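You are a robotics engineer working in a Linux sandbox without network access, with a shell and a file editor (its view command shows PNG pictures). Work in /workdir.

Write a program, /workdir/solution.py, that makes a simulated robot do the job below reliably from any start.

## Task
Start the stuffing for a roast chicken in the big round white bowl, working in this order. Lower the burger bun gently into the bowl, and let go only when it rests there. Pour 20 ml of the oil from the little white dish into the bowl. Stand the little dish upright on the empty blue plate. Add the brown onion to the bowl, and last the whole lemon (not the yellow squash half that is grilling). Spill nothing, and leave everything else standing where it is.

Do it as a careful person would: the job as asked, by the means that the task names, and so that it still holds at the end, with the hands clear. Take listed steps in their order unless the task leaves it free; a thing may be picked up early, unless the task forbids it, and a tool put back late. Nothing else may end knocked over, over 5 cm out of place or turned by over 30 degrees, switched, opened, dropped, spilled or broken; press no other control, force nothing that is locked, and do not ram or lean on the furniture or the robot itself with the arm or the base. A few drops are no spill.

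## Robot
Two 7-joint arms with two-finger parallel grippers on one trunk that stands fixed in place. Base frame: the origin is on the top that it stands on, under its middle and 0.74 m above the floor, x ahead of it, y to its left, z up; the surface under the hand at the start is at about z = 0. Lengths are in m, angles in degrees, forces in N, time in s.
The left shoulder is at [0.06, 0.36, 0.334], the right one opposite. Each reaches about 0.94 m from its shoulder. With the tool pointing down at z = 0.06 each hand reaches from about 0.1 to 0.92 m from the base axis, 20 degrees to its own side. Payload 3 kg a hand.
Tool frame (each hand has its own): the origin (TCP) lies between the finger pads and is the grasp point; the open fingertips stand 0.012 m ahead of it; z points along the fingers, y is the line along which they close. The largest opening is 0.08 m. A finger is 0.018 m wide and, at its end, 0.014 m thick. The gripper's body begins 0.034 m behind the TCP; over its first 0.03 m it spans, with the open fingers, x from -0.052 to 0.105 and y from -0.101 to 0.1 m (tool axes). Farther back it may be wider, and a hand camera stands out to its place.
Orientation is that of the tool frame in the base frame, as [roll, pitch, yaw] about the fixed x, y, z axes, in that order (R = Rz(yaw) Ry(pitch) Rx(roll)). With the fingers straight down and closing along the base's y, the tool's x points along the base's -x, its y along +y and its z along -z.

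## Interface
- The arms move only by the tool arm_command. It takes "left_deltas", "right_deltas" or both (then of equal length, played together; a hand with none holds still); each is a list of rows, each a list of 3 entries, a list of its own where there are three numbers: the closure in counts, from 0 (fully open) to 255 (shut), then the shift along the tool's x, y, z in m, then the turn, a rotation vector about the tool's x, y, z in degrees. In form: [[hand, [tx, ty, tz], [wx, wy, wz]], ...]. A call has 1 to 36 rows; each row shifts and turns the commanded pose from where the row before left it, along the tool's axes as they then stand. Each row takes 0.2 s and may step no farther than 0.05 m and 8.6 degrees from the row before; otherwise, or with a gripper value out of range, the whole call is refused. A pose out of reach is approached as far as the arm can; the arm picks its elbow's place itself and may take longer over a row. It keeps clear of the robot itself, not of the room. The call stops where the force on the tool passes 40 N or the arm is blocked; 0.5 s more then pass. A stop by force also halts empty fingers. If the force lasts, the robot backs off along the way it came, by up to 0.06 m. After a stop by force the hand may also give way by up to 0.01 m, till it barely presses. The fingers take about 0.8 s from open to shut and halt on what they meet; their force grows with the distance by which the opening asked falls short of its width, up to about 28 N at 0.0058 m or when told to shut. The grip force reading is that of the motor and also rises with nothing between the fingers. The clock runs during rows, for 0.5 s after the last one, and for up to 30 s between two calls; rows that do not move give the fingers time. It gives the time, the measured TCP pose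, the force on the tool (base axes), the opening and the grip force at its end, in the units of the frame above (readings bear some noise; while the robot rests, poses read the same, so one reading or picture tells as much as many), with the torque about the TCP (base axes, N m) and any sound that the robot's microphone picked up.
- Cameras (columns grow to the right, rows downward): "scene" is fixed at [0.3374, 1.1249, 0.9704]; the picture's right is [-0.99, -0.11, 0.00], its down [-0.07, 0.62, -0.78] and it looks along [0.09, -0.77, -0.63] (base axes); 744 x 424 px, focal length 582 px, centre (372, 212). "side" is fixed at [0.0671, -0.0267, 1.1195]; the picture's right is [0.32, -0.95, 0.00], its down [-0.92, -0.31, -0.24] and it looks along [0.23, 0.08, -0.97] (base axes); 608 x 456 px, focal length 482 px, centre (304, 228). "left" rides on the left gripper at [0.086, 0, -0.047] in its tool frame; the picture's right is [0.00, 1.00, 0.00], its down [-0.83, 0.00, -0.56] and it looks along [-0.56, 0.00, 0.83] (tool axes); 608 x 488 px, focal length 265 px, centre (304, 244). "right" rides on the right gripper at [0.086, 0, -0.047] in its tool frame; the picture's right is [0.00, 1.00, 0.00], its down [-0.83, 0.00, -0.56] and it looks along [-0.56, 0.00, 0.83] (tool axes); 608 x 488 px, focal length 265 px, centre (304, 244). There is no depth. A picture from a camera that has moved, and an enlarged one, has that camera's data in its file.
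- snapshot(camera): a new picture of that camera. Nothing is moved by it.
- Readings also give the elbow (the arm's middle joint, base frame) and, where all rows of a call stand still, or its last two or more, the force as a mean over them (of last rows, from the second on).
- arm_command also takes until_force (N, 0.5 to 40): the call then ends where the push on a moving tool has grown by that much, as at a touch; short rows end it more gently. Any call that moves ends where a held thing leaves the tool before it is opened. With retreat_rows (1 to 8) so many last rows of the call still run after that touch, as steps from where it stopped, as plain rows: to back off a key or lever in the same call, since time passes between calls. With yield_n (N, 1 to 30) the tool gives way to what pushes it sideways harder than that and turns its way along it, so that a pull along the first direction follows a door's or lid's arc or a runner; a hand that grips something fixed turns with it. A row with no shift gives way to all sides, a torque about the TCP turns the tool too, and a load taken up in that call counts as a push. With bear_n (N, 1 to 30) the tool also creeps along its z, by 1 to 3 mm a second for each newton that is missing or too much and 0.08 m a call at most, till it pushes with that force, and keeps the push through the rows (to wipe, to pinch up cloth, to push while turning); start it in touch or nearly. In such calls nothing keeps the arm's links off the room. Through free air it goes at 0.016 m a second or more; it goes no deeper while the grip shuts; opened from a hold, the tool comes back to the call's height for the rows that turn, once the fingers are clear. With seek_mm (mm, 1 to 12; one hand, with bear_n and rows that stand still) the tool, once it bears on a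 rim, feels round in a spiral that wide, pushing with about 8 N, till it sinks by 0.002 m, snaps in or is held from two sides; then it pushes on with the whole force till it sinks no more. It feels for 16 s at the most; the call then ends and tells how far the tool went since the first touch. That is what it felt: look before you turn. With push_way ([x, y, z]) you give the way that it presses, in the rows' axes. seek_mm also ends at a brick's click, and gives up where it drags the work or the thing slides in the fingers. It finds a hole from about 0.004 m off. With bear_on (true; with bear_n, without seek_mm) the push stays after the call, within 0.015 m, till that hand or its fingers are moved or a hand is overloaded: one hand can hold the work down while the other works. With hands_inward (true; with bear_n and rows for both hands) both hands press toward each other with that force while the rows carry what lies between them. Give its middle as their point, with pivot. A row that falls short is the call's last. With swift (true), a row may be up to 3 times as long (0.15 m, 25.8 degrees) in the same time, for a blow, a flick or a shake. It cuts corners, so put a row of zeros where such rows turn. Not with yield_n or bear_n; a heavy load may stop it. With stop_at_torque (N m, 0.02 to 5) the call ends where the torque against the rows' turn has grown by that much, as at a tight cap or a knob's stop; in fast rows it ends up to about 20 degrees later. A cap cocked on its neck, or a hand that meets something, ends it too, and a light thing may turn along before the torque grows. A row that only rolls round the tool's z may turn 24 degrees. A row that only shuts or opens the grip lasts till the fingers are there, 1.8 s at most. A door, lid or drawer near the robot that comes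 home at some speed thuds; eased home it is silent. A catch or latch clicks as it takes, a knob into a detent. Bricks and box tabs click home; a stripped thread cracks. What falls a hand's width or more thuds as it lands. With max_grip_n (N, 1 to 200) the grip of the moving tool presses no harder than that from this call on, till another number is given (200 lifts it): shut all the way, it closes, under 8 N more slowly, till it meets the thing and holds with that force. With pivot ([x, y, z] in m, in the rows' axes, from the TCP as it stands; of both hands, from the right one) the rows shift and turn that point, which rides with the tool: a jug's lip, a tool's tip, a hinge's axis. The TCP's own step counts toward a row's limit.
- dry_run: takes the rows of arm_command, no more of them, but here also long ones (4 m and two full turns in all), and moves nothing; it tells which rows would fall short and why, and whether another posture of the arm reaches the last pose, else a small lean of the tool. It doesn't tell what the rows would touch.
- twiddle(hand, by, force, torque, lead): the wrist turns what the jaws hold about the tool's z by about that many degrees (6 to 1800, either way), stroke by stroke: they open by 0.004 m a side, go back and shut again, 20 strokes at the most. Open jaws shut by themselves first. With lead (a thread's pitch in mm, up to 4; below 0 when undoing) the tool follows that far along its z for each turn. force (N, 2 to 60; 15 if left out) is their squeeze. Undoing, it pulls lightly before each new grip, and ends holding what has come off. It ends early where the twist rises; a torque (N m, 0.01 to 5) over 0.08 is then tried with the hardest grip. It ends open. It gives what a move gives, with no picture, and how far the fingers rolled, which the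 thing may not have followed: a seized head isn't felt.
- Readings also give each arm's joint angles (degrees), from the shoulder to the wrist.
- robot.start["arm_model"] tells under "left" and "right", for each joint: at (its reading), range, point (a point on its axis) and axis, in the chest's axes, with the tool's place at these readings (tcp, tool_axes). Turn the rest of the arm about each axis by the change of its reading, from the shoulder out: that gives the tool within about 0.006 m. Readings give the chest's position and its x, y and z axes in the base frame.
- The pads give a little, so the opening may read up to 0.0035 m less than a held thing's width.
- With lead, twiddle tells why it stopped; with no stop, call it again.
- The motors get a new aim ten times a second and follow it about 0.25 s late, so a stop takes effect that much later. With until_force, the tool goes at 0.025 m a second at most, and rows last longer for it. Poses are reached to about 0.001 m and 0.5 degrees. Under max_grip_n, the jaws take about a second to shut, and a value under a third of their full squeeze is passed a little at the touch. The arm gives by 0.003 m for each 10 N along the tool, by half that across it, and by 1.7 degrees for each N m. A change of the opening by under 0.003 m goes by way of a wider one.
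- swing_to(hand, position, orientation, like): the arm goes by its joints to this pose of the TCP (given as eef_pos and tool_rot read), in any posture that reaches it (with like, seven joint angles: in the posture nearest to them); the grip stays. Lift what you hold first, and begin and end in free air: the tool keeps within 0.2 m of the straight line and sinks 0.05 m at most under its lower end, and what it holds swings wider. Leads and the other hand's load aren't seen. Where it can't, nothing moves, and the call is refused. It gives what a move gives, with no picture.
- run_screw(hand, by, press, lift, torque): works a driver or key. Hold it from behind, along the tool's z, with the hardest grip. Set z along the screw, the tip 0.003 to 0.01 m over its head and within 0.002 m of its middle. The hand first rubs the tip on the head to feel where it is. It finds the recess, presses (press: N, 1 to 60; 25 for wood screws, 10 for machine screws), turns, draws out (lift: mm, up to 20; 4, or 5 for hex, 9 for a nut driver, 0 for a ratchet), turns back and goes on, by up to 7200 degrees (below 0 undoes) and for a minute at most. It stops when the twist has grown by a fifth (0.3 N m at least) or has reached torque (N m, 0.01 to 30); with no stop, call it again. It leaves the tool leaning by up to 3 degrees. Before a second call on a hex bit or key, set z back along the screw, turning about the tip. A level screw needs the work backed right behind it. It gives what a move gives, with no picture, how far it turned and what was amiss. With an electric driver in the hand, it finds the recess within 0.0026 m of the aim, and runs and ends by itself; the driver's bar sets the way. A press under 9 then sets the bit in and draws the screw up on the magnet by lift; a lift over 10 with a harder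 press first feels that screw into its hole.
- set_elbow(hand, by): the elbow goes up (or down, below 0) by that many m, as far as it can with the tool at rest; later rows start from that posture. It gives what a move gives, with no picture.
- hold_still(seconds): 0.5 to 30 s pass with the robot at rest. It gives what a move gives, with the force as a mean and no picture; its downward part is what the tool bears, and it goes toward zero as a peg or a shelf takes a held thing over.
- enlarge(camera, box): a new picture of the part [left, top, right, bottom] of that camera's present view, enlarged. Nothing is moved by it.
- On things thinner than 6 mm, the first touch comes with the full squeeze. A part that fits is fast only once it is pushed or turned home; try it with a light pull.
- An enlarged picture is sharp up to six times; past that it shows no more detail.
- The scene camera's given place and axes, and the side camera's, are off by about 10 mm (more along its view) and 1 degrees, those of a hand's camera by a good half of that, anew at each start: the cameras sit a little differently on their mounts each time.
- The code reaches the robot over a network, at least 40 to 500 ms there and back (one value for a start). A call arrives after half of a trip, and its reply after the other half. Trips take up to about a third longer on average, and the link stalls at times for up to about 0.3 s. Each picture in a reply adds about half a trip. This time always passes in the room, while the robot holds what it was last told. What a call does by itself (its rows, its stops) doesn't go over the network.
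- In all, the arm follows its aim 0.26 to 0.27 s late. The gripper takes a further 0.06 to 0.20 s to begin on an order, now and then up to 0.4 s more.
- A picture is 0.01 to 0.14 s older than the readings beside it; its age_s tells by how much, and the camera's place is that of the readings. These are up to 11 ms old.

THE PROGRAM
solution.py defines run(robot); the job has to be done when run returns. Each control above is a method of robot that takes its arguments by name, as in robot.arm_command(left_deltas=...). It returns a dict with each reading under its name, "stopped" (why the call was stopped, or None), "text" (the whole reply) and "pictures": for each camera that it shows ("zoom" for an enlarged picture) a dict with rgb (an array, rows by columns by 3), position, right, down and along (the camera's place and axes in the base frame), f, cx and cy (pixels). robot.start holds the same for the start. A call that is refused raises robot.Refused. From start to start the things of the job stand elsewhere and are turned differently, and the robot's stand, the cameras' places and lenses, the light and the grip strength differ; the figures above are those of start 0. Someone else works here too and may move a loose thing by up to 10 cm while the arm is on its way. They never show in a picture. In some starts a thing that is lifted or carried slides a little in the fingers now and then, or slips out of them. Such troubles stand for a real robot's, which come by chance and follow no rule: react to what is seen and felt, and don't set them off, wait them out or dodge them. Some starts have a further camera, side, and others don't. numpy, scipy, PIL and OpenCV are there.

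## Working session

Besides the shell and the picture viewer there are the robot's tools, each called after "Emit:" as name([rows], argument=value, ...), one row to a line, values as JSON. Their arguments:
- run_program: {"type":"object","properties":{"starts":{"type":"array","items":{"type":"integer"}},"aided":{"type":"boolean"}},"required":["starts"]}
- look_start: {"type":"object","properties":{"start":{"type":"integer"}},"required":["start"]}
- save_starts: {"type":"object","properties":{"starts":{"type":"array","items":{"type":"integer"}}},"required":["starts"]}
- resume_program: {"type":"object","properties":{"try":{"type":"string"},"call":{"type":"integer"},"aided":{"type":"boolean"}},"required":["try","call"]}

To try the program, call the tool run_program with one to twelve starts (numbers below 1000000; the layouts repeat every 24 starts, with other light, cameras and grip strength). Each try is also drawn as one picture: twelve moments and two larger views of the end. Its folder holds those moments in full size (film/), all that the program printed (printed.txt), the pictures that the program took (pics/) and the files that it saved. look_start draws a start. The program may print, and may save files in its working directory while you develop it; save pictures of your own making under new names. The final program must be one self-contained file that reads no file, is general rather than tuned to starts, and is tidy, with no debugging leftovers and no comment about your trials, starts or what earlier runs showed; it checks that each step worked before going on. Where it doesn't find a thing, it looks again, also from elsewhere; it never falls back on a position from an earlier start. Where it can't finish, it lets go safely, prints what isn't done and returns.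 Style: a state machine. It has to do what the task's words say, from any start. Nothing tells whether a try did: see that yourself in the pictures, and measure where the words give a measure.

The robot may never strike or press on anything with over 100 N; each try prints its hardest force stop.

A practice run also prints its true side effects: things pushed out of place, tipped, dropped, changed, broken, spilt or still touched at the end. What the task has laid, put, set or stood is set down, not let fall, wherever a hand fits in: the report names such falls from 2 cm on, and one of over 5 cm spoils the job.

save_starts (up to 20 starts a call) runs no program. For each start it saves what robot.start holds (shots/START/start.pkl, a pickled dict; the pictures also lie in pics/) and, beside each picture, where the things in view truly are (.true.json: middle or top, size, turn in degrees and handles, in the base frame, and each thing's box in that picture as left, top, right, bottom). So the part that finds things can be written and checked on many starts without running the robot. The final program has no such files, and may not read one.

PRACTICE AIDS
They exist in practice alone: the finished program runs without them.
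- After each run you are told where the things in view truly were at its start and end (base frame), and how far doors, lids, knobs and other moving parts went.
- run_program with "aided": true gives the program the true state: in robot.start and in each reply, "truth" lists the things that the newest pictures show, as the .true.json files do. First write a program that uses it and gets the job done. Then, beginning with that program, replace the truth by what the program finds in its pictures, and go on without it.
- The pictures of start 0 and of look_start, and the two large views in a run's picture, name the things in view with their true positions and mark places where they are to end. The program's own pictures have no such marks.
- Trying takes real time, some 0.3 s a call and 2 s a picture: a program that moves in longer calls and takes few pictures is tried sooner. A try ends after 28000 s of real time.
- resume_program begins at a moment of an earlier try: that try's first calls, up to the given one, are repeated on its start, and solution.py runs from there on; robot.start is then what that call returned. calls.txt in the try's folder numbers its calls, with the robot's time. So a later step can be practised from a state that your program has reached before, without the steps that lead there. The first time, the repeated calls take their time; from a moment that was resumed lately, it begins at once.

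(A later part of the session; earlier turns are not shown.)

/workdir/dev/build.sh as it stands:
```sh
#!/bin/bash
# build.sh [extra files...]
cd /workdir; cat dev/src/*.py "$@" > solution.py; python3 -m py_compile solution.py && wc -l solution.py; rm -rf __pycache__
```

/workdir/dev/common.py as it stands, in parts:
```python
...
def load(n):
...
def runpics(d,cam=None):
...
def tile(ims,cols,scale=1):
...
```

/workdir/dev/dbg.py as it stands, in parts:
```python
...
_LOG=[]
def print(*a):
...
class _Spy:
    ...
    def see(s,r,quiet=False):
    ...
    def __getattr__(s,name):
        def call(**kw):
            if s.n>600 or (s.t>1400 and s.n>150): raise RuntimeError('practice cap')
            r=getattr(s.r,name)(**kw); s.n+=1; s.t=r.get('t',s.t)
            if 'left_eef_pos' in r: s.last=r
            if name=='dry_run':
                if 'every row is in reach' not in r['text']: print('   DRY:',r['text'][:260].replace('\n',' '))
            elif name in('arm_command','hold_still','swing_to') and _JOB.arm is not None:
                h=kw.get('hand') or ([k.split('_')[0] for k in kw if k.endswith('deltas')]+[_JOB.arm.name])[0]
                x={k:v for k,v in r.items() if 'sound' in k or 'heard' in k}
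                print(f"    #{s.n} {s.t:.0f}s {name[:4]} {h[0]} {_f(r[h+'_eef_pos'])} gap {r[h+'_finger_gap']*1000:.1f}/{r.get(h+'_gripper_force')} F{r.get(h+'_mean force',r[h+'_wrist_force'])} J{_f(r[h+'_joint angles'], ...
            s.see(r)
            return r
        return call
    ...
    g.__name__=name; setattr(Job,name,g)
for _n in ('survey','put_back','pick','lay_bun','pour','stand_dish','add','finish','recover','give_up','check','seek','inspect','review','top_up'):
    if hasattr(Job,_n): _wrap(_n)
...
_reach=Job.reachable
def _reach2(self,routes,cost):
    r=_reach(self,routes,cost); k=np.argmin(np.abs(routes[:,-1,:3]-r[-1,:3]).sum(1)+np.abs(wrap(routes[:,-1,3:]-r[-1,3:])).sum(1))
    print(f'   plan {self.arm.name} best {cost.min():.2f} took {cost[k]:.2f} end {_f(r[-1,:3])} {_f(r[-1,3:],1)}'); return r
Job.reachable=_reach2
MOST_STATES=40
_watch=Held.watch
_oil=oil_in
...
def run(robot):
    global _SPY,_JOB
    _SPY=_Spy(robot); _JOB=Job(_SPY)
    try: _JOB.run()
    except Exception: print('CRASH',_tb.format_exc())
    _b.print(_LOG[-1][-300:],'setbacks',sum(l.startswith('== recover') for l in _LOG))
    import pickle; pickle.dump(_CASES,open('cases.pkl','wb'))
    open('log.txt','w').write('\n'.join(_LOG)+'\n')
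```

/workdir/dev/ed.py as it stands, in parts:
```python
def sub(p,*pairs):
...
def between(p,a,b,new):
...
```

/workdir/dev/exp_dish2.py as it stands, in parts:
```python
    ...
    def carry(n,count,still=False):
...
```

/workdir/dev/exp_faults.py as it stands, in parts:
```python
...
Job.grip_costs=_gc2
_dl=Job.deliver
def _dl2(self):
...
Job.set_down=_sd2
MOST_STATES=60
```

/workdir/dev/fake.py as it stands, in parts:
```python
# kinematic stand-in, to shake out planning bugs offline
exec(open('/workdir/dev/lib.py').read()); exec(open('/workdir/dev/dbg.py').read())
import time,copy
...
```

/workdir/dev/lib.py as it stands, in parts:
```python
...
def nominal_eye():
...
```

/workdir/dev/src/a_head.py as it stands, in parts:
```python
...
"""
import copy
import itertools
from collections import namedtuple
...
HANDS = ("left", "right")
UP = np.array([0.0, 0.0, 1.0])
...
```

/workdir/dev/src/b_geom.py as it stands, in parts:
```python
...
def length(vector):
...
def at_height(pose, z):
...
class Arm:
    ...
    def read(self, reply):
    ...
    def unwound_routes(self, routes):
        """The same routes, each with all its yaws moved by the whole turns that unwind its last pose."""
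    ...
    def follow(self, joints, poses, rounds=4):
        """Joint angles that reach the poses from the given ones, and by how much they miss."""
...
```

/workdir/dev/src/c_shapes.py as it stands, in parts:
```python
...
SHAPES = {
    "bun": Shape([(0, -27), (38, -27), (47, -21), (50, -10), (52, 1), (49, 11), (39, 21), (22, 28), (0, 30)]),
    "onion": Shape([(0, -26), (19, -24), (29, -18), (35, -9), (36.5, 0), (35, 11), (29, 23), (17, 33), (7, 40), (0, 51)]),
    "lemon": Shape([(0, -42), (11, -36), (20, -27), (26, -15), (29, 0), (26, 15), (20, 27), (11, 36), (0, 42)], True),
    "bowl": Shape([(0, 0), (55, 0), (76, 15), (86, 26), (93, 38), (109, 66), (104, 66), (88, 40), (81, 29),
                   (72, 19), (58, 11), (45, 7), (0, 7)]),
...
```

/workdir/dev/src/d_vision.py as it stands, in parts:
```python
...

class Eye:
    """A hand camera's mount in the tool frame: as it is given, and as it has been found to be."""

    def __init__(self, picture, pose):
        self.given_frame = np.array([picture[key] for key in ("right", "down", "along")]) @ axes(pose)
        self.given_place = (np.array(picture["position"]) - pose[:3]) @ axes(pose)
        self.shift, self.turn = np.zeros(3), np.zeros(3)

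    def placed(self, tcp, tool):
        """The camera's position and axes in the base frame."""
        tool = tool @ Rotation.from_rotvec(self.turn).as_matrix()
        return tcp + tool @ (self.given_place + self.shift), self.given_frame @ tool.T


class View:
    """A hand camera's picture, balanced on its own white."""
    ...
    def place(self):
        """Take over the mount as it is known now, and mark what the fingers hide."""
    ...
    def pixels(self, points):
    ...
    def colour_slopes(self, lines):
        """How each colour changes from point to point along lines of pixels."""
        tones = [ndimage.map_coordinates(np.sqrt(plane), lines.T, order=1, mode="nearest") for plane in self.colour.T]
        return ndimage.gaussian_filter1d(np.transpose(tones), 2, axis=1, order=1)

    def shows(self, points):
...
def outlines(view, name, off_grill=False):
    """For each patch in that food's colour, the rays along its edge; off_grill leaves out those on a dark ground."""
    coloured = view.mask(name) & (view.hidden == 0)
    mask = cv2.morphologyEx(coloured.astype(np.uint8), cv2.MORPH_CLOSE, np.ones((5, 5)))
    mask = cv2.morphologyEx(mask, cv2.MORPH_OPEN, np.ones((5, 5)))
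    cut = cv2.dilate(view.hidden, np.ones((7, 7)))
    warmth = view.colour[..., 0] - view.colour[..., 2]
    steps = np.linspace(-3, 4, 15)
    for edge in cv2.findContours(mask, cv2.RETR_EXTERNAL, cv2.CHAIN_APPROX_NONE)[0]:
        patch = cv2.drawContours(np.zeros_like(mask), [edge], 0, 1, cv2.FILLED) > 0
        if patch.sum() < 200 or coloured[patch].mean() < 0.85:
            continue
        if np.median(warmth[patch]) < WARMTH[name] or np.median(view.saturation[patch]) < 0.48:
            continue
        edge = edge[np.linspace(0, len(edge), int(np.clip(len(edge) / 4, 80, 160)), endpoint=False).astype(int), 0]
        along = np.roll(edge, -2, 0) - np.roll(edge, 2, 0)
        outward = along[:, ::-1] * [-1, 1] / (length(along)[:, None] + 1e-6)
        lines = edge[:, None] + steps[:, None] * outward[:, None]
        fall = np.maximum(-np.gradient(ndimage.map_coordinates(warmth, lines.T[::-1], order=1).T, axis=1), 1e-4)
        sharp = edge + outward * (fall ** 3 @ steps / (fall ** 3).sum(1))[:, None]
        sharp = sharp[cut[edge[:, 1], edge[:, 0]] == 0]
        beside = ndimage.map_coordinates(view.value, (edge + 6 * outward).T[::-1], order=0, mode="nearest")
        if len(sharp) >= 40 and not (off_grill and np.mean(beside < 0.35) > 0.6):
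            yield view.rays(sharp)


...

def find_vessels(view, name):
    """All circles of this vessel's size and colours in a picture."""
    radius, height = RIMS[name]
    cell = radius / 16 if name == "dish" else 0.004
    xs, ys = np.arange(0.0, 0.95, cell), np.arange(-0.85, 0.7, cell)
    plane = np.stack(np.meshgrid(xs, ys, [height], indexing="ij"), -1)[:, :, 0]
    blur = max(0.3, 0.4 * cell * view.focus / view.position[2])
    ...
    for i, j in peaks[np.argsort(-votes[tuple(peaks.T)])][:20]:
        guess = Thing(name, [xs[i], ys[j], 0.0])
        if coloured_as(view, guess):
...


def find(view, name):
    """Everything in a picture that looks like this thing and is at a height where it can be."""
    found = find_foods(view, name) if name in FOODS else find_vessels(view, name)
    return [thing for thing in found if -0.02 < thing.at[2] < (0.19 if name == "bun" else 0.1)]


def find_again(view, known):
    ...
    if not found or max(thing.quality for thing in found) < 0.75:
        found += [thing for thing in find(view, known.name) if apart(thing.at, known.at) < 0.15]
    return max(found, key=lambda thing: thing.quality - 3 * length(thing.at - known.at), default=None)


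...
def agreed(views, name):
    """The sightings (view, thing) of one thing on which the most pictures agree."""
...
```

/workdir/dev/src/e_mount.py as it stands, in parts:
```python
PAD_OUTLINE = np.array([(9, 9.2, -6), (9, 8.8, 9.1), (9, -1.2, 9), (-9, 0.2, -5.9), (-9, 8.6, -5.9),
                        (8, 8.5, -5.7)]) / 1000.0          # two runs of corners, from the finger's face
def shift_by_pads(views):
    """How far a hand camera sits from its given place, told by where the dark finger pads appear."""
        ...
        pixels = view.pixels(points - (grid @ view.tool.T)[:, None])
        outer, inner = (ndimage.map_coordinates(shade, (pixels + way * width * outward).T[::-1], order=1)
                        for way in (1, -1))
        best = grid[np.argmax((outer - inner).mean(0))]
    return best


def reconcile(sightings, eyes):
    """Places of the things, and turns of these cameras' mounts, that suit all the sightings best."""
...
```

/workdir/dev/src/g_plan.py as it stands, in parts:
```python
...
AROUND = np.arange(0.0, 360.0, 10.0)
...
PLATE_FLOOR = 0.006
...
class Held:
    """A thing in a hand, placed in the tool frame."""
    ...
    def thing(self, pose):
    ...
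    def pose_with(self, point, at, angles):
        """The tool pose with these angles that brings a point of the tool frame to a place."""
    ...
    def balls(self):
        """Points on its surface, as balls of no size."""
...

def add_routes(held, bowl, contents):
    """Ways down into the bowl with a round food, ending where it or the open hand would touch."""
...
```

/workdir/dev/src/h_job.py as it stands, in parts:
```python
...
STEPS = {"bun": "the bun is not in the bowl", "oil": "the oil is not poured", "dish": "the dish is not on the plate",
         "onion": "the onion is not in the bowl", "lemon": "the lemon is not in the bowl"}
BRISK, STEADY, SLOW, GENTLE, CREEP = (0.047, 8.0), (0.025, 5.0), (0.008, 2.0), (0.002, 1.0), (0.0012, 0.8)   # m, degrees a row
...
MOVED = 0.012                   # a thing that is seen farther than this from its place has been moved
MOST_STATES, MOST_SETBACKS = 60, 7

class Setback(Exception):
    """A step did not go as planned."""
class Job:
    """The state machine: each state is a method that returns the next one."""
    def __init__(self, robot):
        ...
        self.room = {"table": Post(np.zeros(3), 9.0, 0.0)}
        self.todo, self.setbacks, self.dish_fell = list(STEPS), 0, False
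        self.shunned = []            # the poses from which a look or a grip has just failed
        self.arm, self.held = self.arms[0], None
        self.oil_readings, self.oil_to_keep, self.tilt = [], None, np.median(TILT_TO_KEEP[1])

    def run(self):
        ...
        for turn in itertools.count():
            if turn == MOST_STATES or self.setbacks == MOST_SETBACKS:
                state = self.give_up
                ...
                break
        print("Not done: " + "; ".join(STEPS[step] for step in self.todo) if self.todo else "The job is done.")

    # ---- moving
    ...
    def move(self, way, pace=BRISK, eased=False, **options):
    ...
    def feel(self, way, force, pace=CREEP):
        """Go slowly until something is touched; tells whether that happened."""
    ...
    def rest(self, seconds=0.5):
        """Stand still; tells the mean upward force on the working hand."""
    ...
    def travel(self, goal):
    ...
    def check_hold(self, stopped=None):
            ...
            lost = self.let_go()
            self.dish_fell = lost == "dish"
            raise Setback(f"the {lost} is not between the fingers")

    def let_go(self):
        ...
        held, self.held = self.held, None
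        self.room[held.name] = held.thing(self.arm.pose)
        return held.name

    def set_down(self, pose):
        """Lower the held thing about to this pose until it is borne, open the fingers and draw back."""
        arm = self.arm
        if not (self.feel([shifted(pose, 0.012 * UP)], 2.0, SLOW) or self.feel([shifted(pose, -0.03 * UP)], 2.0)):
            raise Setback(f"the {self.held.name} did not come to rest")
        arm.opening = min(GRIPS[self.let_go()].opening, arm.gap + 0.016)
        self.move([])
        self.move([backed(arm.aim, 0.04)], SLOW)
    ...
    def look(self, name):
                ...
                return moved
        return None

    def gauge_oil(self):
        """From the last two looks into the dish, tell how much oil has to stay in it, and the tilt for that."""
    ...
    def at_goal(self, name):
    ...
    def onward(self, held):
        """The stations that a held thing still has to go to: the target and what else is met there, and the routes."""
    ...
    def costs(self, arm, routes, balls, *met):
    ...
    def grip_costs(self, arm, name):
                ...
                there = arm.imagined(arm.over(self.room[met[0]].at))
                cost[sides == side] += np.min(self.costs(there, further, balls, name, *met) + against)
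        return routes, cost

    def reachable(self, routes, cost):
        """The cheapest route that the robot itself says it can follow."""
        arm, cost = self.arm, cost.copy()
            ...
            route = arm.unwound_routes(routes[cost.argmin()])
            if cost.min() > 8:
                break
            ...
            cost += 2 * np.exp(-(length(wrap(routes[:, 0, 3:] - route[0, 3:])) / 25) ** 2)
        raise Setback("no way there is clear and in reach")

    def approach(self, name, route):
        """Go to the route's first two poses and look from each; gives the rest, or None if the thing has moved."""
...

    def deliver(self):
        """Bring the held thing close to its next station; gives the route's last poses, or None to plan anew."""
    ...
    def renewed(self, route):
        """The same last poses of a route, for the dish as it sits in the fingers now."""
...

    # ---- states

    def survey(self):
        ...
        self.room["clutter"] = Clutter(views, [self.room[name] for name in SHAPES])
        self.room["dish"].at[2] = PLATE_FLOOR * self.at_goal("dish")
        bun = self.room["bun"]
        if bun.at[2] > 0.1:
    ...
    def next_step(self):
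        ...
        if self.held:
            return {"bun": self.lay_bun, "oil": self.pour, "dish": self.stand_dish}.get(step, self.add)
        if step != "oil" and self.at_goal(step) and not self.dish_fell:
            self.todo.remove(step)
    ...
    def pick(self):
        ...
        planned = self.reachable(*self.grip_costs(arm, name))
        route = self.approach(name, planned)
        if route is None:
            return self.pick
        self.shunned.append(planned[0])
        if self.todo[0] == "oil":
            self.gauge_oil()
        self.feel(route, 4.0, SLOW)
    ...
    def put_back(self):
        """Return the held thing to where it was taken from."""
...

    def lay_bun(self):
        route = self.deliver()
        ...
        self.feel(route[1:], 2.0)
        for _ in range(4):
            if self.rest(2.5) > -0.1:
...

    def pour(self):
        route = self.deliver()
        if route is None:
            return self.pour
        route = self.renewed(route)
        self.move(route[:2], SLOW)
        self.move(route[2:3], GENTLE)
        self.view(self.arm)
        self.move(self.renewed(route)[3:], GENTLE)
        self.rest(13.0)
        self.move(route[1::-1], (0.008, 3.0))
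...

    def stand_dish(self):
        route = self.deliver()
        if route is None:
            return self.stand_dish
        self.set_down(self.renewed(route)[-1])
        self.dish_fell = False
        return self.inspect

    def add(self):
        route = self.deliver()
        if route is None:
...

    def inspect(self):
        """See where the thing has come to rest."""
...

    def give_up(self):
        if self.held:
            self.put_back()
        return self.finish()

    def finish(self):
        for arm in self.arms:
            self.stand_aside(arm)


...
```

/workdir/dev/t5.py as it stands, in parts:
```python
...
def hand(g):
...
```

View /workdir/dev/v.png

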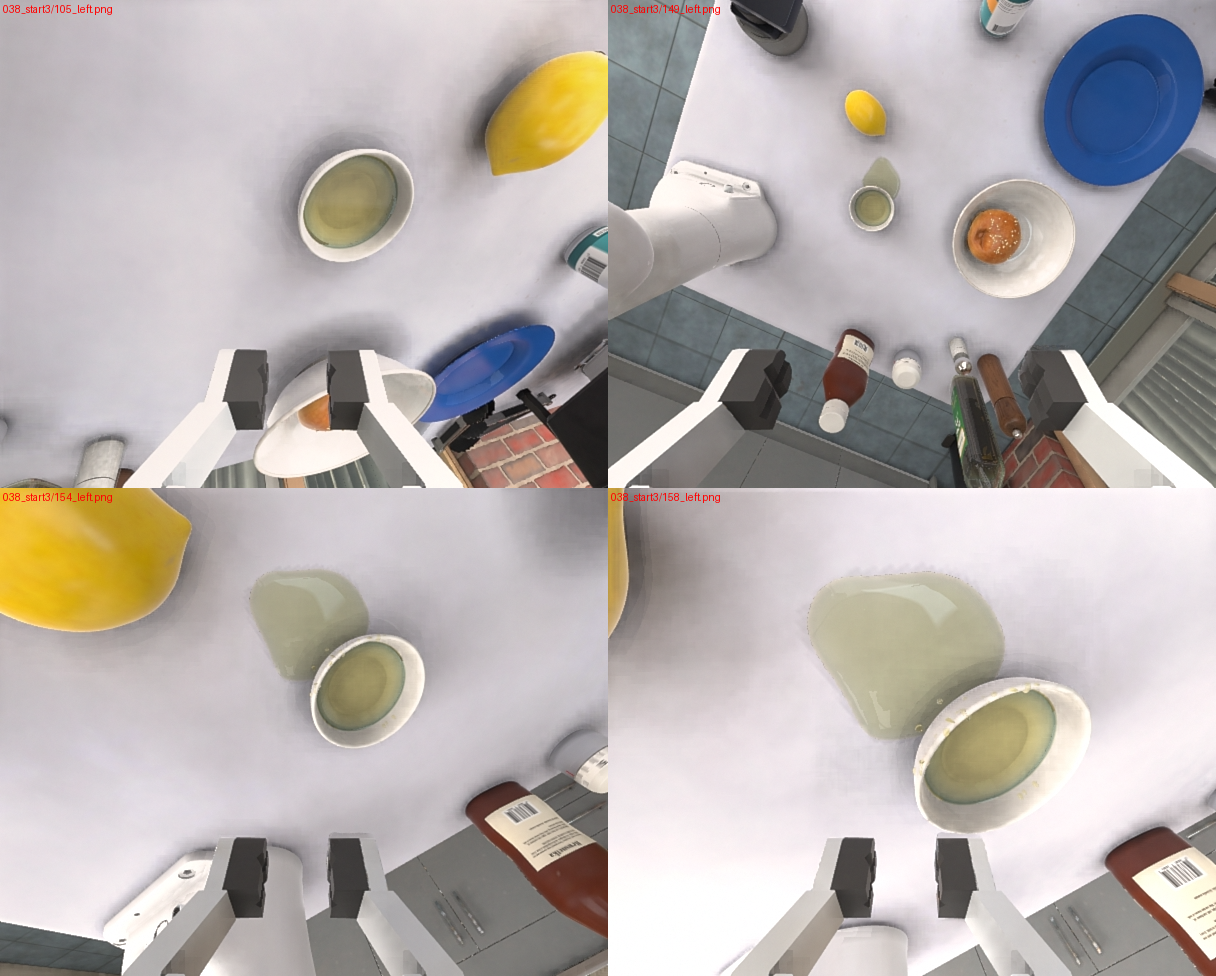

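```bash
cd /workdir; cat dev/lib.py; cat runs/038_start3/pics/127_left.json | head -c 900; echo; sed -n 96,122p runs/038_start3/calls.txt | cut -c1-160
```

```text
import sys,glob; sys.path.insert(0,'/workdir/dev')
from common import *
load_=load; pic_=pic; save_=save; tile_=tile
exec(''.join(open(f).read() for f in sorted(glob.glob('/workdir/dev/src/*.py'))))
TN={'bun':'burger bun','onion':'onion','lemon':'lemon','bowl':'white vegetable bowl','dish':'white oil dish','plate':'blue meat plate'}
CAM=np.array([[0,1,0],[-0.8259,0,-0.5638],[-0.5638,0,0.8259]])
class FakeArm:
    def __init__(s,c,gap=0.08):
        F=np.array([c['right'],c['down'],c['along']]); R=F.T@CAM
        s.pose=np.r_[c['position']-R@[0.086,0,-0.047],Rotation.from_matrix(R@DOWNWARD).as_euler('ZYX',degrees=True)]; s.gap=gap
def truth(n):
    s,T=load_(n%24); G={k:np.array(T[v]['centre']) for k,v in TN.items() if v in T}
    for k in ('bowl','dish','plate'):
        if k in G: G[k][2]=0
    G['onion'][2]=.026
    return G,T
np.set_printoptions(precision=4,suppress=True,linewidth=180)
def nominal_eye():
    s,_=load_(0); return Eye(s['pictures']['right'],Arm(s,'right').pose)
def survey_views(d,n=12):
    P=runpics(d)[:n]; V=[]; E={h:nominal_eye() for h in HANDS}
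    for h in HANDS:
        Q=[View(p,E[h],.08) for p in P if p['cam']==h]; E[h].shift=shift_by_pads(Q)
        for v in Q: v.place()
        V+=Q
    S={k:agreed(V,k) for k in SHAPES}; S={k:v for k,v in S.items() if v}
    things=reconcile(S,list(E.values()))
    for v in V: v.place()
    return V,E,things,S
def heightmap(C,G=None,T=None):
    H=np.where(C.solid.any(2),(C.solid*np.arange(1,C.CELLS[2]+1)).max(2)*.01+.015,0)
    im=cv2.applyColorMap((H/.32*255).clip(0,255).astype(np.uint8),cv2.COLORMAP_TURBO)[:,:,::-1].copy(); im[H==0]=235
    im=cv2.resize(im,None,fx=4,fy=4,interpolation=cv2.INTER_NEAREST)
    px=lambda p:(int(((p[1]-C.CORNER[1])/.01+.5)*4),int(((p[0]-C.CORNER[0])/.01+.5)*4))
    for k,g in (G or {}).items(): cv2.circle(im,px(g),int(SHAPES[k].radius*400),(0,0,0),1)
    for k,t in (T or {}).items():
        if 'size' in t and k not in TN.values() and 'foot_top_z' in t: cv2.putText(im,'%d'%(100*t['foot_top_z'][1]),px(t['centre']),0,.4,(255,0,255)); cv2.circle(im,px(t['centre']),2,(255,0,255),-1)
    return im
{"position": [0.5974, 0.2281, 0.5379], "right": [0.4516, 0.8922, 0.0008], "down": [0.8784, -0.4448, 0.1746], "along": [0.1561, -0.0781, -0.9846], "f": 265.3, "cx": 304.0, "cy": 244.0, "age_s": 0.049}
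96 163.2 s arm_command
97 165.3 s arm_command
98 170.5 s swing_to
99 173.9 s swing_to
100 177.3 s swing_to
101 178.7 s arm_command
102 179.8 s arm_command
103 179.9 s snapshot
104 180.0 s snapshot
105 182.3 s arm_command
106 182.3 s snapshot
107 182.5 s snapshot
108 184.7 s arm_command
109 184.8 s snapshot
110 184.9 s snapshot
111 187.4 s arm_command
112 187.5 s snapshot
113 187.6 s snapshot
114 192.7 s arm_command
115 192.8 s snapshot
116 193.0 s snapshot
117 195.6 s arm_command
118 195.7 s snapshot
119 195.8 s snapshot
120 207.3 s swing_to
121 211.9 s swing_to
122 213.0 s hold_still
```

```bash
cd /workdir; cat > dev/t_cal.py <<'EOF'
from lib import *
import sys
d=sys.argv[1]
P=runpics(d)
# survey blocks: 12 alternating pictures
cams=''.join(p['cam'][0] for p in P)
import re
starts=[m.start() for m in re.finditer('(?:lr){6}',cams)]
print(cams,starts)
E={h:nominal_eye() for h in HANDS}
for s in starts:
  for mode in ('cont','fresh'):
    EE=E if mode=='cont' else {h:nominal_eye() for h in HANDS}
    V=[]
    for h in HANDS:
        Q=[View(p,EE[h],.08) for p in P[s:s+12] if p['cam']==h]; EE[h].shift=EE[h].shift+shift_by_pads(Q)
        for v in Q: v.place()
        V+=Q
    S={k:agreed(V,k) for k in SHAPES}; S={k:v for k,v in S.items() if v}
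    things=reconcile(S,list(EE.values()))
    print(s,mode,[(np.round(EE[h].shift*1e3,1),np.round(np.degrees(EE[h].turn),2)) for h in HANDS],{k:len(v) for k,v in S.items()},things['dish'].at)
EOF
cd dev; time python3 t_cal.py ../runs/038_start3; grep -n "#10[0-9] \|#11[0-9] " ../runs/038_start3/log.txt | cut -c1-100
```

```text
lrlrlrlrlrlrlllllllrllllllllrlrlrlrlrlrllrlrlrlrlrlrlrlrllrlrlrlrlrlrlrlrllrlllrlrlrlrlrlrlrlrlrlllllllllllllrlrlrlrlrlrlllrllllllllllllllllllllllrl [0, 27, 40, 57, 78, 108]
0 cont [(array([-3.1,  2.5,  7.3]), array([-0.01, -0.12, -0.29])), (array([0.8, 0.3, 1.5]), array([-0.07, -0.7 , -0.04]))] {'bun': 7, 'onion': 4, 'lemon': 10, 'bowl': 11, 'dish': 10, 'plate': 11} [ 0.2728 -0.1825  0.    ]
0 fresh [(array([-3.1,  2.5,  7.3]), array([-0.01, -0.12, -0.29])), (array([0.8, 0.3, 1.5]), array([-0.07, -0.7 , -0.04]))] {'bun': 7, 'onion': 4, 'lemon': 10, 'bowl': 11, 'dish': 10, 'plate': 11} [ 0.2728 -0.1825  0.    ]
27 cont [(array([ 19.3, -14.3,  34.2]), array([-0.52, -2.88, -0.7 ])), (array([1. , 0.3, 1.5]), array([-0.07, -0.64, -0.06]))] {'bun': 6, 'onion': 2, 'lemon': 8, 'bowl': 6, 'dish': 5, 'plate': 5} [ 0.2761 -0.2023 -0.    ]
27 fresh [(array([-2.7,  2.5,  7.1]), array([-0.02, -0.13, -0.24])), (array([0.8, 0.3, 1.5]), array([-0.08, -0.65, -0.04]))] {'bun': 12, 'onion': 4, 'lemon': 9, 'bowl': 10, 'dish': 10, 'plate': 11} [ 0.2765 -0.2021  0.    ]
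40 cont [(array([  5.8, -22.3,  36.6]), array([-1.33, -2.91, -0.5 ])), (array([1. , 0.3, 1.5]), array([-0.04, -0.58,  0.02]))] {'bun': 6, 'onion': 2, 'lemon': 5, 'bowl': 9, 'dish': 7, 'plate': 8} [ 0.276  -0.2017 -0.    ]
40 fresh [(array([ 17.6, -16.4,  21.1]), array([-1.48, -3.02, -1.39])), (array([0.9, 0.3, 1.5]), array([-0.03, -0.62, -0.02]))] {'bun': 7, 'onion': 3, 'lemon': 5, 'bowl': 9, 'dish': 7, 'plate': 8} [ 0.2761 -0.2016 -0.    ]
57 cont [(array([-7.2, -3.4, 38.1]), array([ 0.53, -1.79, -0.06])), (array([0.8, 0.3, 1.5]), array([ 0.1 , -0.64,  0.07]))] {'bun': 7, 'lemon': 7, 'bowl': 7, 'dish': 7, 'plate': 9} [ 0.2773 -0.2027 -0.    ]
57 fresh [(array([29.4, 26.7, -4.9]), array([ 1.44, -2.33,  0.33])), (array([0.7, 0.3, 1.5]), array([ 0.3 , -0.59,  0.29]))] {'bun': 7, 'onion': 2, 'lemon': 4, 'bowl': 10, 'dish': 8, 'plate': 7} [ 0.2831 -0.2313 -0.    ]
78 cont [(array([ 15.6, -11.9,  36.1]), array([-0.59, -3.93, -1.26])), (array([0.8, 0.3, 1.5]), array([-0.07, -0.63, -0.25]))] {'bun': 9, 'onion': 2, 'lemon': 6, 'bowl': 9, 'dish': 7, 'plate': 8} [ 0.2754 -0.2013 -0.    ]
78 fresh [(array([ 27.6,  24.4, -13.6]), array([ 1.05, -1.14, -0.85])), (array([0.9, 0.3, 1.5]), array([-0.  , -0.71, -0.51]))] {'bun': 6, 'onion': 2, 'lemon': 3, 'bowl': 7, 'dish': 10, 'plate': 6} [ 0.2726 -0.2033 -0.    ]
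108 cont [(array([ 19.2, -33.7,  34.1]), array([-3.72, -3.9 , -2.4 ])), (array([0.8, 0.3, 1.5]), array([-0.06, -0.68, -0.08]))] {'bun': 7, 'onion': 2, 'lemon': 6, 'bowl': 7, 'dish': 3, 'plate': 8} [ 0.5725  0.1578 -0.    ]
108 fresh [(array([-2.9,  2.5,  7.1]), array([ 0.02, -0.12, -0.34])), (array([0.8, 0.3, 1.5]), array([-0.07, -0.68,  0.04]))] {'bun': 10, 'onion': 4, 'lemon': 9, 'bowl': 10, 'dish': 6, 'plate': 10} [0.5778 0.1588 0.    ]
119:    #100 177s swin r (412,-285,460) gap 80.0/0.1 F[-0.5, -1.0, 0.0] J(10,-16,2,114,1,111,0)  
120:== survey #100 t=177 todo=['oil']
121:    #101 179s arm_ l (620,210,460) gap 79.7/0.0 F[0.7, -0.3, -0.1] J(13,20,3,71,-1,110,0)  
122:    #102 180s arm_ l (650,202,461) gap 79.7/0.1 F[-0.2, -0.5, -1.5] J(15,34,4,49,-7,121,-11)  
123:    #105 182s arm_ l (470,-49,460) gap 79.7/0.0 F[0.0, 0.4, -1.4] J(38,30,15,57,-11,124,-8)  
124:    #108 185s arm_ l (415,154,456) gap 79.7/0.1 F[0.0, -0.2, 0.0] J(24,-4,8,103,-5,114,-10)  
125:    #111 187s arm_ l (471,395,459) gap 79.7/0.1 F[-1.3, -0.6, -0.6] J(7,-4,-8,102,-6,115,-9)  
126:    #114 193s arm_ l (709,361,480) gap 79.7/0.1 F[0.5, -0.3, -0.3] J(12,15,-14,79,4,83,-179)  
127:    #117 196s arm_ l (670,36,461) gap 79.7/0.0 F[0.5, 0.2, 0.2] J(28,24,0,68,-2,85,-161)  
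128:== pick #119 t=196 todo=['oil']
real	1m6.466s
user	1m4.836s
sys	0m1.791s
```

```bash
cd /workdir; cat > dev/t_pads.py <<'EOF'
from lib import *
import pickle,os
cases=[]
for d in sorted(glob.glob('/workdir/runs/0*_start*')):
    fs=sorted(glob.glob(d+'/pics/*.png')); fs=[f for f in fs if '/000_' not in f][:12]
    if len(fs)<12 or ''.join(os.path.basename(f)[4] for f in fs)!='lr'*6: continue
    if any(c[0].split('_')[-1]==d.split('_')[-1] for c in cases): continue
    try: P=runpics(d)[:12]
    except Exception as e: continue
    for h in HANDS:
        Q=[View(p,nominal_eye(),.08) for p in P if p['cam']==h]
        cases.append((os.path.basename(d),h,np.max([v.rgb.mean(2) for v in Q],axis=0),[p for p in P if p['cam']==h][-1]))
print(len(cases),sorted({c[0] for c in cases}))
pickle.dump(cases,open('/workdir/dev/padcases.pkl','wb'))
EOF
cd dev; grep -n "def runpics" -A8 common.py; time python3 t_pads.py; nproc
```

```text
31:def runpics(d,cam=None):
32-    fs=sorted(f for f in glob.glob(d+'/pics/*.png') if not os.path.basename(f).startswith('000_') and (cam is None or f.endswith(cam+'.png')))
33-    out=[]
34-    for f in fs:
35-        c=pic(f); c['file']=f; c['cam']=f[:-4].split('_')[-1]; out.append(c)
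36-    return out
37-def tile(ims,cols,scale=1):
38-    ims=[cv2.resize(np.ascontiguousarray(i if i.ndim==3 else np.dstack([i]*3)).astype(np.uint8),None,fx=scale,fy=scale,interpolation=cv2.INTER_AREA if scale<1 else cv2.INTER_CUBIC) for i in ims]
39-    h=max(i.shape[0] for i in ims); w=max(i.shape[1] for i in ims)
46 ['029_start11', '029_start14', '029_start6', '029_start7', '031_start9', '032_start17', '032_start18', '032_start19', '032_start20', '032_start21', '032_start22', '032_start23', '033_start3', '035_start100', '035_start125', '035_start150', '035_start175', '035_start200', '035_start225', '035_start250', '035_start275', '038_start13', '038_start8']
2
real	0m20.829s
user	0m19.826s
sys	0m0.761s
```

```bash
cd /workdir/dev; cat > t_pads2.py <<'EOF'
from lib import *
import pickle
cases=pickle.load(open('padcases.pkl','rb'))
def setup(view):
    shares, ends = np.linspace(0.1, 0.9, 9)[:, None, None], np.array([0, 1, 3, 4])
    edge = (PAD_OUTLINE[ends] * (1 - shares) + PAD_OUTLINE[ends + 1] * shares).reshape(-1, 3)
    along = np.tile(PAD_OUTLINE[ends + 1] - PAD_OUTLINE[ends], (len(shares), 1))
    points, outward = [], []
    for side in (-1, 1):
        here, ahead = (view.tcp + (local + [0, view.gap / 2, 0]) * [1, side, 1] @ view.tool.T for local in (edge, edge + 0.01 * along))
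        tangent = view.pixels(ahead) - view.pixels(here)
        points.append(here); outward.append(side * tangent[:, ::-1] * [-1, 1] / length(tangent)[:, None])
    return np.concatenate(points), np.concatenate(outward)
for name,h,b,p in cases:
    view=View(p,nominal_eye(),.08); points,outward=setup(view); br=np.sqrt(b)
    def contrast(grid,width):
        shade=cv2.GaussianBlur(br,(0,0),width); pixels=view.pixels(points-(grid@view.tool.T)[:,None])
        o,i=(ndimage.map_coordinates(shade,(pixels+w*width*outward).T[::-1],order=1) for w in (1,-1))
        return o-i
    grid=.002*(np.indices((27,)*3).reshape(3,-1).T-13); C=contrast(grid,3.)
    best=grid[np.argmax(np.tanh(C/.7).mean(0))]
    for step,count,width in ((0.0007, 4, 1.5), (0.0002, 4, 1.0)):
        g=best+step*(np.indices((9,)*3).reshape(3,-1).T-4); best=g[np.argmax(contrast(g,width).mean(0))]
    near=length(grid-best)<.006; far=length(grid-best)>.012
    out=[]
    for f in (lambda c:c, lambda c:np.tanh(c/1.5), lambda c:np.tanh(c/.7)):
        s=f(C).mean(0); out.append('%.2f/%.2f@%d'%(s[near].max(),s[far].max(),1000*length(grid[far][s[far].argmax()])))
    print(name,h[0],np.round(best*1e3,1),*out)
EOF
time python3 t_pads2.py
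```

```text
029_start11 l [2.2 1.4 1.9] 3.30/1.75@13 0.93/0.57@13 1.00/0.71@13
029_start11 r [ 1.5  1.8 -1.5] 3.41/1.56@15 0.97/0.55@14 1.00/0.73@14
029_start14 l [-8.4  4.   3.1] 3.03/1.33@3 0.95/0.45@2 1.00/0.63@7
029_start14 r [-1.3  0.5 -4.7] 3.36/1.71@14 0.96/0.58@33 1.00/0.72@33
029_start6 l [-3.5  3.8  9.3] 3.01/1.39@24 0.95/0.48@24 1.00/0.65@15
029_start6 r [-3.8 -3.1  2.7] 2.69/1.48@6 0.89/0.51@6 0.98/0.63@8
029_start7 l [ 1.1 -1.5  4.7] 3.08/1.36@14 0.94/0.47@13 1.00/0.66@13
029_start7 r [ 7.1  0.  -4.9] 3.10/1.34@32 0.96/0.54@20 1.00/0.69@20
031_start9 l [-5.3  0.2  1.6] 3.44/1.41@23 0.98/0.46@23 1.00/0.58@11
031_start9 r [-0.6  2.  -2.7] 3.12/1.34@13 0.96/0.46@14 1.00/0.65@14
032_start17 l [-1.2 -0.9 -3.6] 3.18/1.50@36 0.95/0.51@14 1.00/0.67@13
032_start17 r [-3.4  0.   3.4] 2.73/1.45@8 0.89/0.48@8 0.98/0.64@9
032_start18 l [-5.3  2.  -2.9] 3.21/1.57@9 0.95/0.45@9 1.00/0.58@14
032_start18 r [-3.8 -3.7  4.5] 3.00/1.68@6 0.94/0.53@6 1.00/0.63@6
032_start19 l [ 1.2 -4.5 -4.7] 3.27/1.40@17 0.96/0.50@15 1.00/0.66@15
032_start19 r [-2.7  5.3  0.5] 3.22/1.43@28 0.96/0.47@9 1.00/0.68@9
032_start20 l [-2.  -1.  -7.8] 3.31/1.53@17 0.97/0.53@18 1.00/0.69@18
032_start20 r [0.6 0.2 6.7] 3.07/1.72@11 0.96/0.57@11 1.00/0.66@13
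032_start21 l [-4.   1.1  8. ] 2.89/1.58@31 0.94/0.56@33 1.00/0.68@33
032_start21 r [-2.6  3.1 -0.3] 3.02/1.43@24 0.95/0.43@35 1.00/0.61@35
032_start22 l [-15.    2.1  13.6] 2.65/1.18@18 0.89/0.47@34 0.98/0.68@34
032_start22 r [-0.5 -7.1  2. ] 2.92/1.45@10 0.95/0.53@10 1.00/0.63@11
032_start23 l [ 1.4  6.3 -9.8] 3.75/1.63@20 0.97/0.56@20 1.00/0.72@18
032_start23 r [-2.2 -1.5  2.9] 2.83/1.58@9 0.92/0.55@9 0.99/0.65@9
033_start3 l [-3.1  2.5  7.3] 3.15/1.64@34 0.93/0.56@34 0.99/0.69@31
033_start3 r [0.8 0.3 1.5] 3.18/1.35@12 0.96/0.47@12 1.00/0.58@12
035_start100 l [-6.7 -5.5 10.9] 2.59/1.39@20 0.86/0.48@8 0.97/0.60@29
035_start100 r [ 1.1  1.1 -2.4] 2.99/1.54@15 0.95/0.51@15 1.00/0.70@14
035_start125 l [-0.7 -3.3  0.5] 3.57/1.53@33 0.95/0.54@13 0.99/0.73@13
035_start125 r [-3.8  6.3 -3.5] 3.08/1.40@15 0.95/0.49@15 1.00/0.63@15
035_start150 l [ 8.  -3.7  2.2] 3.47/1.48@18 0.96/0.49@18 1.00/0.61@21
035_start150 r [ 1.6 -1.6 -0.4] 3.25/1.38@14 0.96/0.51@13 1.00/0.68@14
035_start175 l [-10.   -0.5   4.7] 3.08/1.36@8 0.94/0.41@31 0.99/0.67@31
035_start175 r [-2.8  1.8  3.5] 3.13/1.29@29 0.96/0.46@31 1.00/0.58@12
035_start200 l [-1.3 -4.2 -4. ] 3.56/1.55@16 0.98/0.50@16 1.00/0.59@15
035_start200 r [ 2.   2.5 -3.5] 3.16/1.49@16 0.95/0.48@16 1.00/0.62@17
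035_start225 l [ -0.3   7.8 -10.7] 3.54/1.69@19 0.96/0.58@19 1.00/0.70@19
035_start225 r [0.5 6.5 3.5] 3.41/1.43@28 0.97/0.55@15 1.00/0.71@15
035_start250 l [  2.7   2.5 -10.5] 3.55/1.78@21 0.98/0.55@21 1.00/0.73@21
035_start250 r [-1.7  9.3 -3.8] 3.53/1.40@36 0.98/0.40@37 1.00/0.52@14
035_start275 l [ 0.2  1.5 -3.3] 3.11/1.62@13 0.94/0.47@13 0.99/0.61@14
035_start275 r [3.5 3.5 4.7] 3.05/1.63@17 0.94/0.59@16 1.00/0.82@16
038_start13 l [-4.4 -1.8  4. ] 3.42/1.38@7 0.97/0.45@12 1.00/0.67@12
038_start13 r [-0.7  2.7  2.5] 2.98/1.26@32 0.95/0.44@12 1.00/0.63@11
038_start8 l [-6.6  0.9 -0.2] 2.87/1.31@8 0.93/0.47@36 1.00/0.59@30
038_start8 r [-4.2  3.3 -5.5] 3.18/1.38@26 0.95/0.54@32 1.00/0.69@34
real	0m12.485s
user	0m11.574s
sys	0m1.127s
```

```bash
cd /workdir; cp -r dev/src dev/src_bak_ctx7; cat dev/ed.py; cat > /tmp/e1.py <<'EOF'
exec(open('/workdir/dev/ed.py').read())
sub('e_mount.py',
('''        outer, inner = (ndimage.map_coordinates(shade, (pixels + way * width * outward).T[::-1], order=1)
                        for way in (1, -1))
''','''        outer, inner = (read_at(shade, pixels + way * width * outward) for way in (1, -1))
'''),
('''best = grid[np.argmax((outer - inner).mean(0))]''','''best = grid[np.argmax((outer - inner).mean(1))]'''))
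sub('d_vision.py',
('''class Eye:
''','''def read_at(image, pixels):
    """An image's values at (column, row) places, which may lie between pixels or beyond its border."""
    return ndimage.map_coordinates(image, [pixels[..., 1], pixels[..., 0]], order=1, mode="nearest")


class Eye:
'''),
('''        tones = [ndimage.map_coordinates(np.sqrt(plane), lines.T, order=1, mode="nearest") for plane in self.colour.T]
        return ndimage.gaussian_filter1d(np.transpose(tones), 2, axis=1, order=1)
''','''        tones = np.stack([read_at(np.sqrt(plane), lines) for plane in cv2.split(self.colour)], -1)
        return ndimage.gaussian_filter1d(tones, 2, axis=1, order=1)
'''),
('''-np.gradient(ndimage.map_coordinates(warmth, lines.T[::-1], order=1).T, axis=1)''','''-np.gradient(read_at(warmth, lines), axis=1)'''),
('''        beside = ndimage.map_coordinates(view.value, (edge + 6 * outward).T[::-1], order=0, mode="nearest")
''','''        beside = read_at(view.value, edge + 6 * outward)
'''),
('''def find_vessels(view, name):
    """All circles of this vessel's size and colours in a picture."""''','''def find_vessels(view, name, foot):
    """All circles of this vessel's size and colours in a picture, for a vessel that stands at that height."""'''),
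('''np.meshgrid(xs, ys, [height], indexing''','''np.meshgrid(xs, ys, [foot + height], indexing'''),
('''[xs[i], ys[j], 0.0]''','''[xs[i], ys[j], foot]'''),
('''def find(view, name):''','''def find(view, name, foot=0.0):'''),
('''else find_vessels(view, name)''','''else find_vessels(view, name, foot)'''),
('''find(view, known.name) if''','''find(view, known.name, known.at[2]) if'''))
sub('g_plan.py',
('''def add_routes(''','''def table_routes(held):
    """Ways down onto the table between the arms, where either hand can take the thing again."""
    middle = np.array([0.4, -0.05, held.shape.seat])
    offsets = [np.array([x, y, 0.0]) for x in np.linspace(-0.12, 0.12, 7) for y in np.linspace(-0.24, 0.24, 13)]
    ends = [(offset, [yaw, *held.taken_at[4:]]) for offset in offsets for yaw in AROUND[::4]]
    routes = [[held.pose_with(held.offset, middle + offset + z * UP, angles) for z in (0.08, 0.0)]
              for offset, angles in ends]
    return np.array(routes), np.array([length(offset) for offset, _ in ends])


def add_routes('''))
sub('h_job.py',
('MOST_STATES, MOST_SETBACKS = 60, 7','MOST_STATES, MOST_SETBACKS = 100, 7'),
('''        self.todo, self.setbacks, self.dish_fell = list(STEPS), 0, False
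''','''        self.todo, self.mishaps, self.setbacks = list(STEPS), [], 0
        self.dish_fell = self.pour_begun = False
'''),
('''        self.arm, self.held = self.arms[0], None
''','''        self.arm, self.held, self.route = self.arms[0], None, None
'''),
('''        print("Not done: " + "; ".join(STEPS[step] for step in self.todo) if self.todo else "The job is done.")
''','''        print("Not done: " + "; ".join(STEPS[step] for step in self.todo) if self.todo else "All steps are done.")
        if self.mishaps:
            print("Amiss: " + "; ".join(self.mishaps))
'''),
('''            self.dish_fell = lost == "dish"
''','''            self.dish_fell = lost == "dish"
            self.mishaps.append(f"the {lost} slipped out of the fingers" + ", so oil may be spilt" * self.dish_fell)
'''),
('''        self.room[held.name] = held.thing(self.arm.pose)
        return held.name
''','''        self.room[held.name] = held.thing(self.arm.pose)
        if held.name == "dish":
            self.settle_dish()
        return held.name

    def settle_dish(self):
        """Note the dish as standing upright, on the plate or on the table."""
        dish = self.room["dish"]
        dish.at[2], dish.axis = PLATE_FLOOR * self.at_goal("dish"), UP
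'''),
('''        self.room["dish"].at[2] = PLATE_FLOOR * self.at_goal("dish")
        bun''','''        self.settle_dish()
        bun'''),
('''                cost[sides == side] += np.min(self.costs(there, further, balls, name, *met) + against)
''','''                cost[sides == side] += min(HAND_OVER, np.min(self.costs(there, further, balls, name, *met) + against))
'''),
('''MOST_STATES, MOST''','''HAND_OVER, HOPELESS = 3.0, 8.0  # costs: of a route that is better left to the other hand, of one not worth trying
MOST_STATES, MOST'''),
('''        """The cheapest route that the robot itself says it can follow."""''','''        """The cheapest route that the robot itself says it can follow, or None."""'''),
('cost.min() > 8:','cost.min() > HOPELESS:'),
('''        raise Setback("no way there is clear and in reach")
''','''        return None
'''),
('''            return {"bun": self.lay_bun, "oil": self.pour, "dish": self.stand_dish}.get(step, self.add)
''','''            return self.carry
'''),
('''        route = self.approach(name, planned)
''','''        if planned is None:
            raise Setback(f"no way to the {name} is clear and in reach")
        route = self.approach(name, planned)
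'''),
('''        if self.todo[0] == "oil":
            self.gauge_oil()''','''        if self.todo[0] == "oil" and not self.pour_begun:
            self.gauge_oil()'''))
between('h_job.py','    def deliver(self):','    # ---- states','''    def renewed(self):
        """The last poses of the chosen route, for the dish as it sits in the fingers now."""
        routes = self.arm.unwound_routes(next(self.onward(self.held))[1][0])[:, -len(self.route):]
        return routes[np.abs(routes[:, -1, 3] - self.route[-1, 3]).argmin()]

''')
between('h_job.py','    def lay_bun(self):','        for _ in range(4):','''    def carry(self):
        """Bring the held thing close over its next station."""
        met, (routes, dislike) = next(self.onward(self.held))
        planned = self.reachable(routes, self.costs(self.arm, routes, self.balls(), *met) + dislike)
        if planned is None:
            return self.hand_over
        self.route = self.approach(met[0], planned)
        if self.route is None:
            return self.carry
        return {"bun": self.lay_bun, "oil": self.pour, "dish": self.stand_dish}.get(self.todo[0], self.add)

    def hand_over(self):
        """The station is out of this hand's reach: set the thing down where the other hand can take it."""
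        self.setbacks += 1
        routes, dislike = table_routes(self.held)
        route = self.reachable(routes, self.costs(self.arm, routes, self.balls(), "table") + dislike)
        if route is None or self.held.name == "bun":
            return self.put_back
        self.travel(route[0])
        self.set_down(route[-1])
        return self.next_step

    def lay_bun(self):
        """Lower the bun until the bowl bears it, and only then open the fingers."""
        arm, bowl = self.arm, self.room["bowl"]
        self.feel(self.route[1:], 2.0)
''')
between('h_job.py','    def pour(self):','        self.rest(13.0)','''    def pour(self):
        """Tilt the dish until only the oil that is to stay fits in it, right it, and see what is left."""
        route, self.pour_begun = self.renewed(), True
        self.move(route[:2], SLOW)
        self.move(route[2:3], GENTLE)
        self.view(self.arm)
        self.move(self.renewed()[3:], GENTLE)
''')
between('h_job.py','    def stand_dish(self):','    def inspect(self):','''    def stand_dish(self):
        self.set_down(self.renewed()[-1])
        self.dish_fell = False
        return self.inspect

    def add(self):
        self.set_down(self.route[-1])
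        return self.inspect

''')
EOF
python3 /tmp/e1.py
python3 - <<'EOF'
import re
p='/workdir/dev/dbg.py'; s=open(p).read()
s=s.replace("'review','top_up')","'carry','hand_over','lower')").replace("MOST_STATES=40\n","")
s=s.replace("            s.see(r)\n","            s.see(r); s.text=r.get('text','')\n")
s=s.replace("    r=_reach(self,routes,cost); k=","    r=_reach(self,routes,cost)\n    if r is None: print('   plan NONE best %.2f'%cost.min()); return r\n    k=")
s=s.replace("_watch=Held.watch","_play=Job.play\ndef _play2(self,*a,**k):\n    r=_play(self,*a,**k)\n    if r=='the arm fell short': print('   SHORT',_SPY.text[:400].replace('\\n',' '))\n    return r\nJob.play=_play2\n_watch=Held.watch")
s=s.replace("_b.print(_LOG[-1][-300:],","_b.print(_LOG[-1][-300:] if not _LOG[-1].startswith('Amiss') else _LOG[-2]+_LOG[-1],")
open(p,'w').write(s)
p='/workdir/dev/exp_faults.py'; s=open(p).read()
s=s.replace("Job.deliver","Job.carry").replace("MOST_STATES=60\n","").replace("Job.carry=_dl2","_dl2.__name__='carry'; Job.carry=_dl2")
open(p,'w').write(s)
EOF
dev/build.sh dev/dbg.py dev/exp_faults.py; cd dev; python3 - <<'EOF'
s=open('t_cal.py').read().replace("for s in starts:","for s in (0,27,108):").replace("('cont','fresh')","('cont',)")
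import sys; sys.argv=['','../runs/038_start3']; exec(s)
EOF
```

```text
def sub(p,*pairs):
    p='/workdir/dev/src/'+p if '/' not in p else p; s=open(p).read()
    for a,b in pairs:
        assert s.count(a)==1,(p,a,s.count(a)); s=s.replace(a,b)
    open(p,'w').write(s)
def between(p,a,b,new):
    p='/workdir/dev/src/'+p if '/' not in p else p; s=open(p).read()
    i=s.index(a); j=s.index(b,i+1) if b else len(s)
    open(p,'w').write(s[:i]+new+s[j:])
1515 solution.py
lrlrlrlrlrlrlllllllrllllllllrlrlrlrlrlrllrlrlrlrlrlrlrlrllrlrlrlrlrlrlrlrllrlllrlrlrlrlrlrlrlrlrlllllllllllllrlrlrlrlrlrlllrllllllllllllllllllllllrl [0, 27, 40, 57, 78, 108]
0 cont [(array([-3.1,  2.5,  7.3]), array([-0.01, -0.12, -0.29])), (array([0.8, 0.3, 1.5]), array([-0.07, -0.7 , -0.04]))] {'bun': 7, 'onion': 4, 'lemon': 10, 'bowl': 11, 'dish': 10, 'plate': 11} [ 0.2728 -0.1825  0.    ]
27 cont [(array([-2.9,  2.3,  7.1]), array([-0.04, -0.11, -0.25])), (array([1. , 0.3, 1.5]), array([-0.08, -0.66, -0.03]))] {'bun': 12, 'onion': 4, 'lemon': 9, 'bowl': 10, 'dish': 9, 'plate': 11} [ 0.2765 -0.2022 -0.    ]
108 cont [(array([-2.9,  2.3,  7.1]), array([-0.  , -0.12, -0.34])), (array([1. , 0.3, 1.5]), array([-0.06, -0.68,  0.03]))] {'bun': 10, 'onion': 4, 'lemon': 9, 'bowl': 10, 'dish': 6, 'plate': 10} [0.5778 0.1588 0.    ]
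```

```bash
cd /workdir; cat > /tmp/e2.py <<'EOF'
exec(open('/workdir/dev/ed.py').read())
sub('h_job.py',
('turn == MOST_STATES or self.setbacks == MOST_SETBACKS','turn >= MOST_STATES or self.setbacks >= MOST_SETBACKS'),
('''    def give_up(self):
        if self.held:
            self.put_back()
        return self.finish()
''','''    def give_up(self):
        """Set down what is held: where it was taken, or else straight below the hand."""
        if self.held:
            with contextlib.suppress(Setback):
                self.put_back()
        if self.held:
            self.set_down(at_height(self.arm.aim, 0.03))
        return self.finish()
'''))
sub('a_head.py',('import copy\n','import contextlib\nimport copy\n'))
EOF
python3 /tmp/e2.py; dev/build.sh dev/dbg.py dev/exp_faults.py
```

```text
1520 solution.py
```

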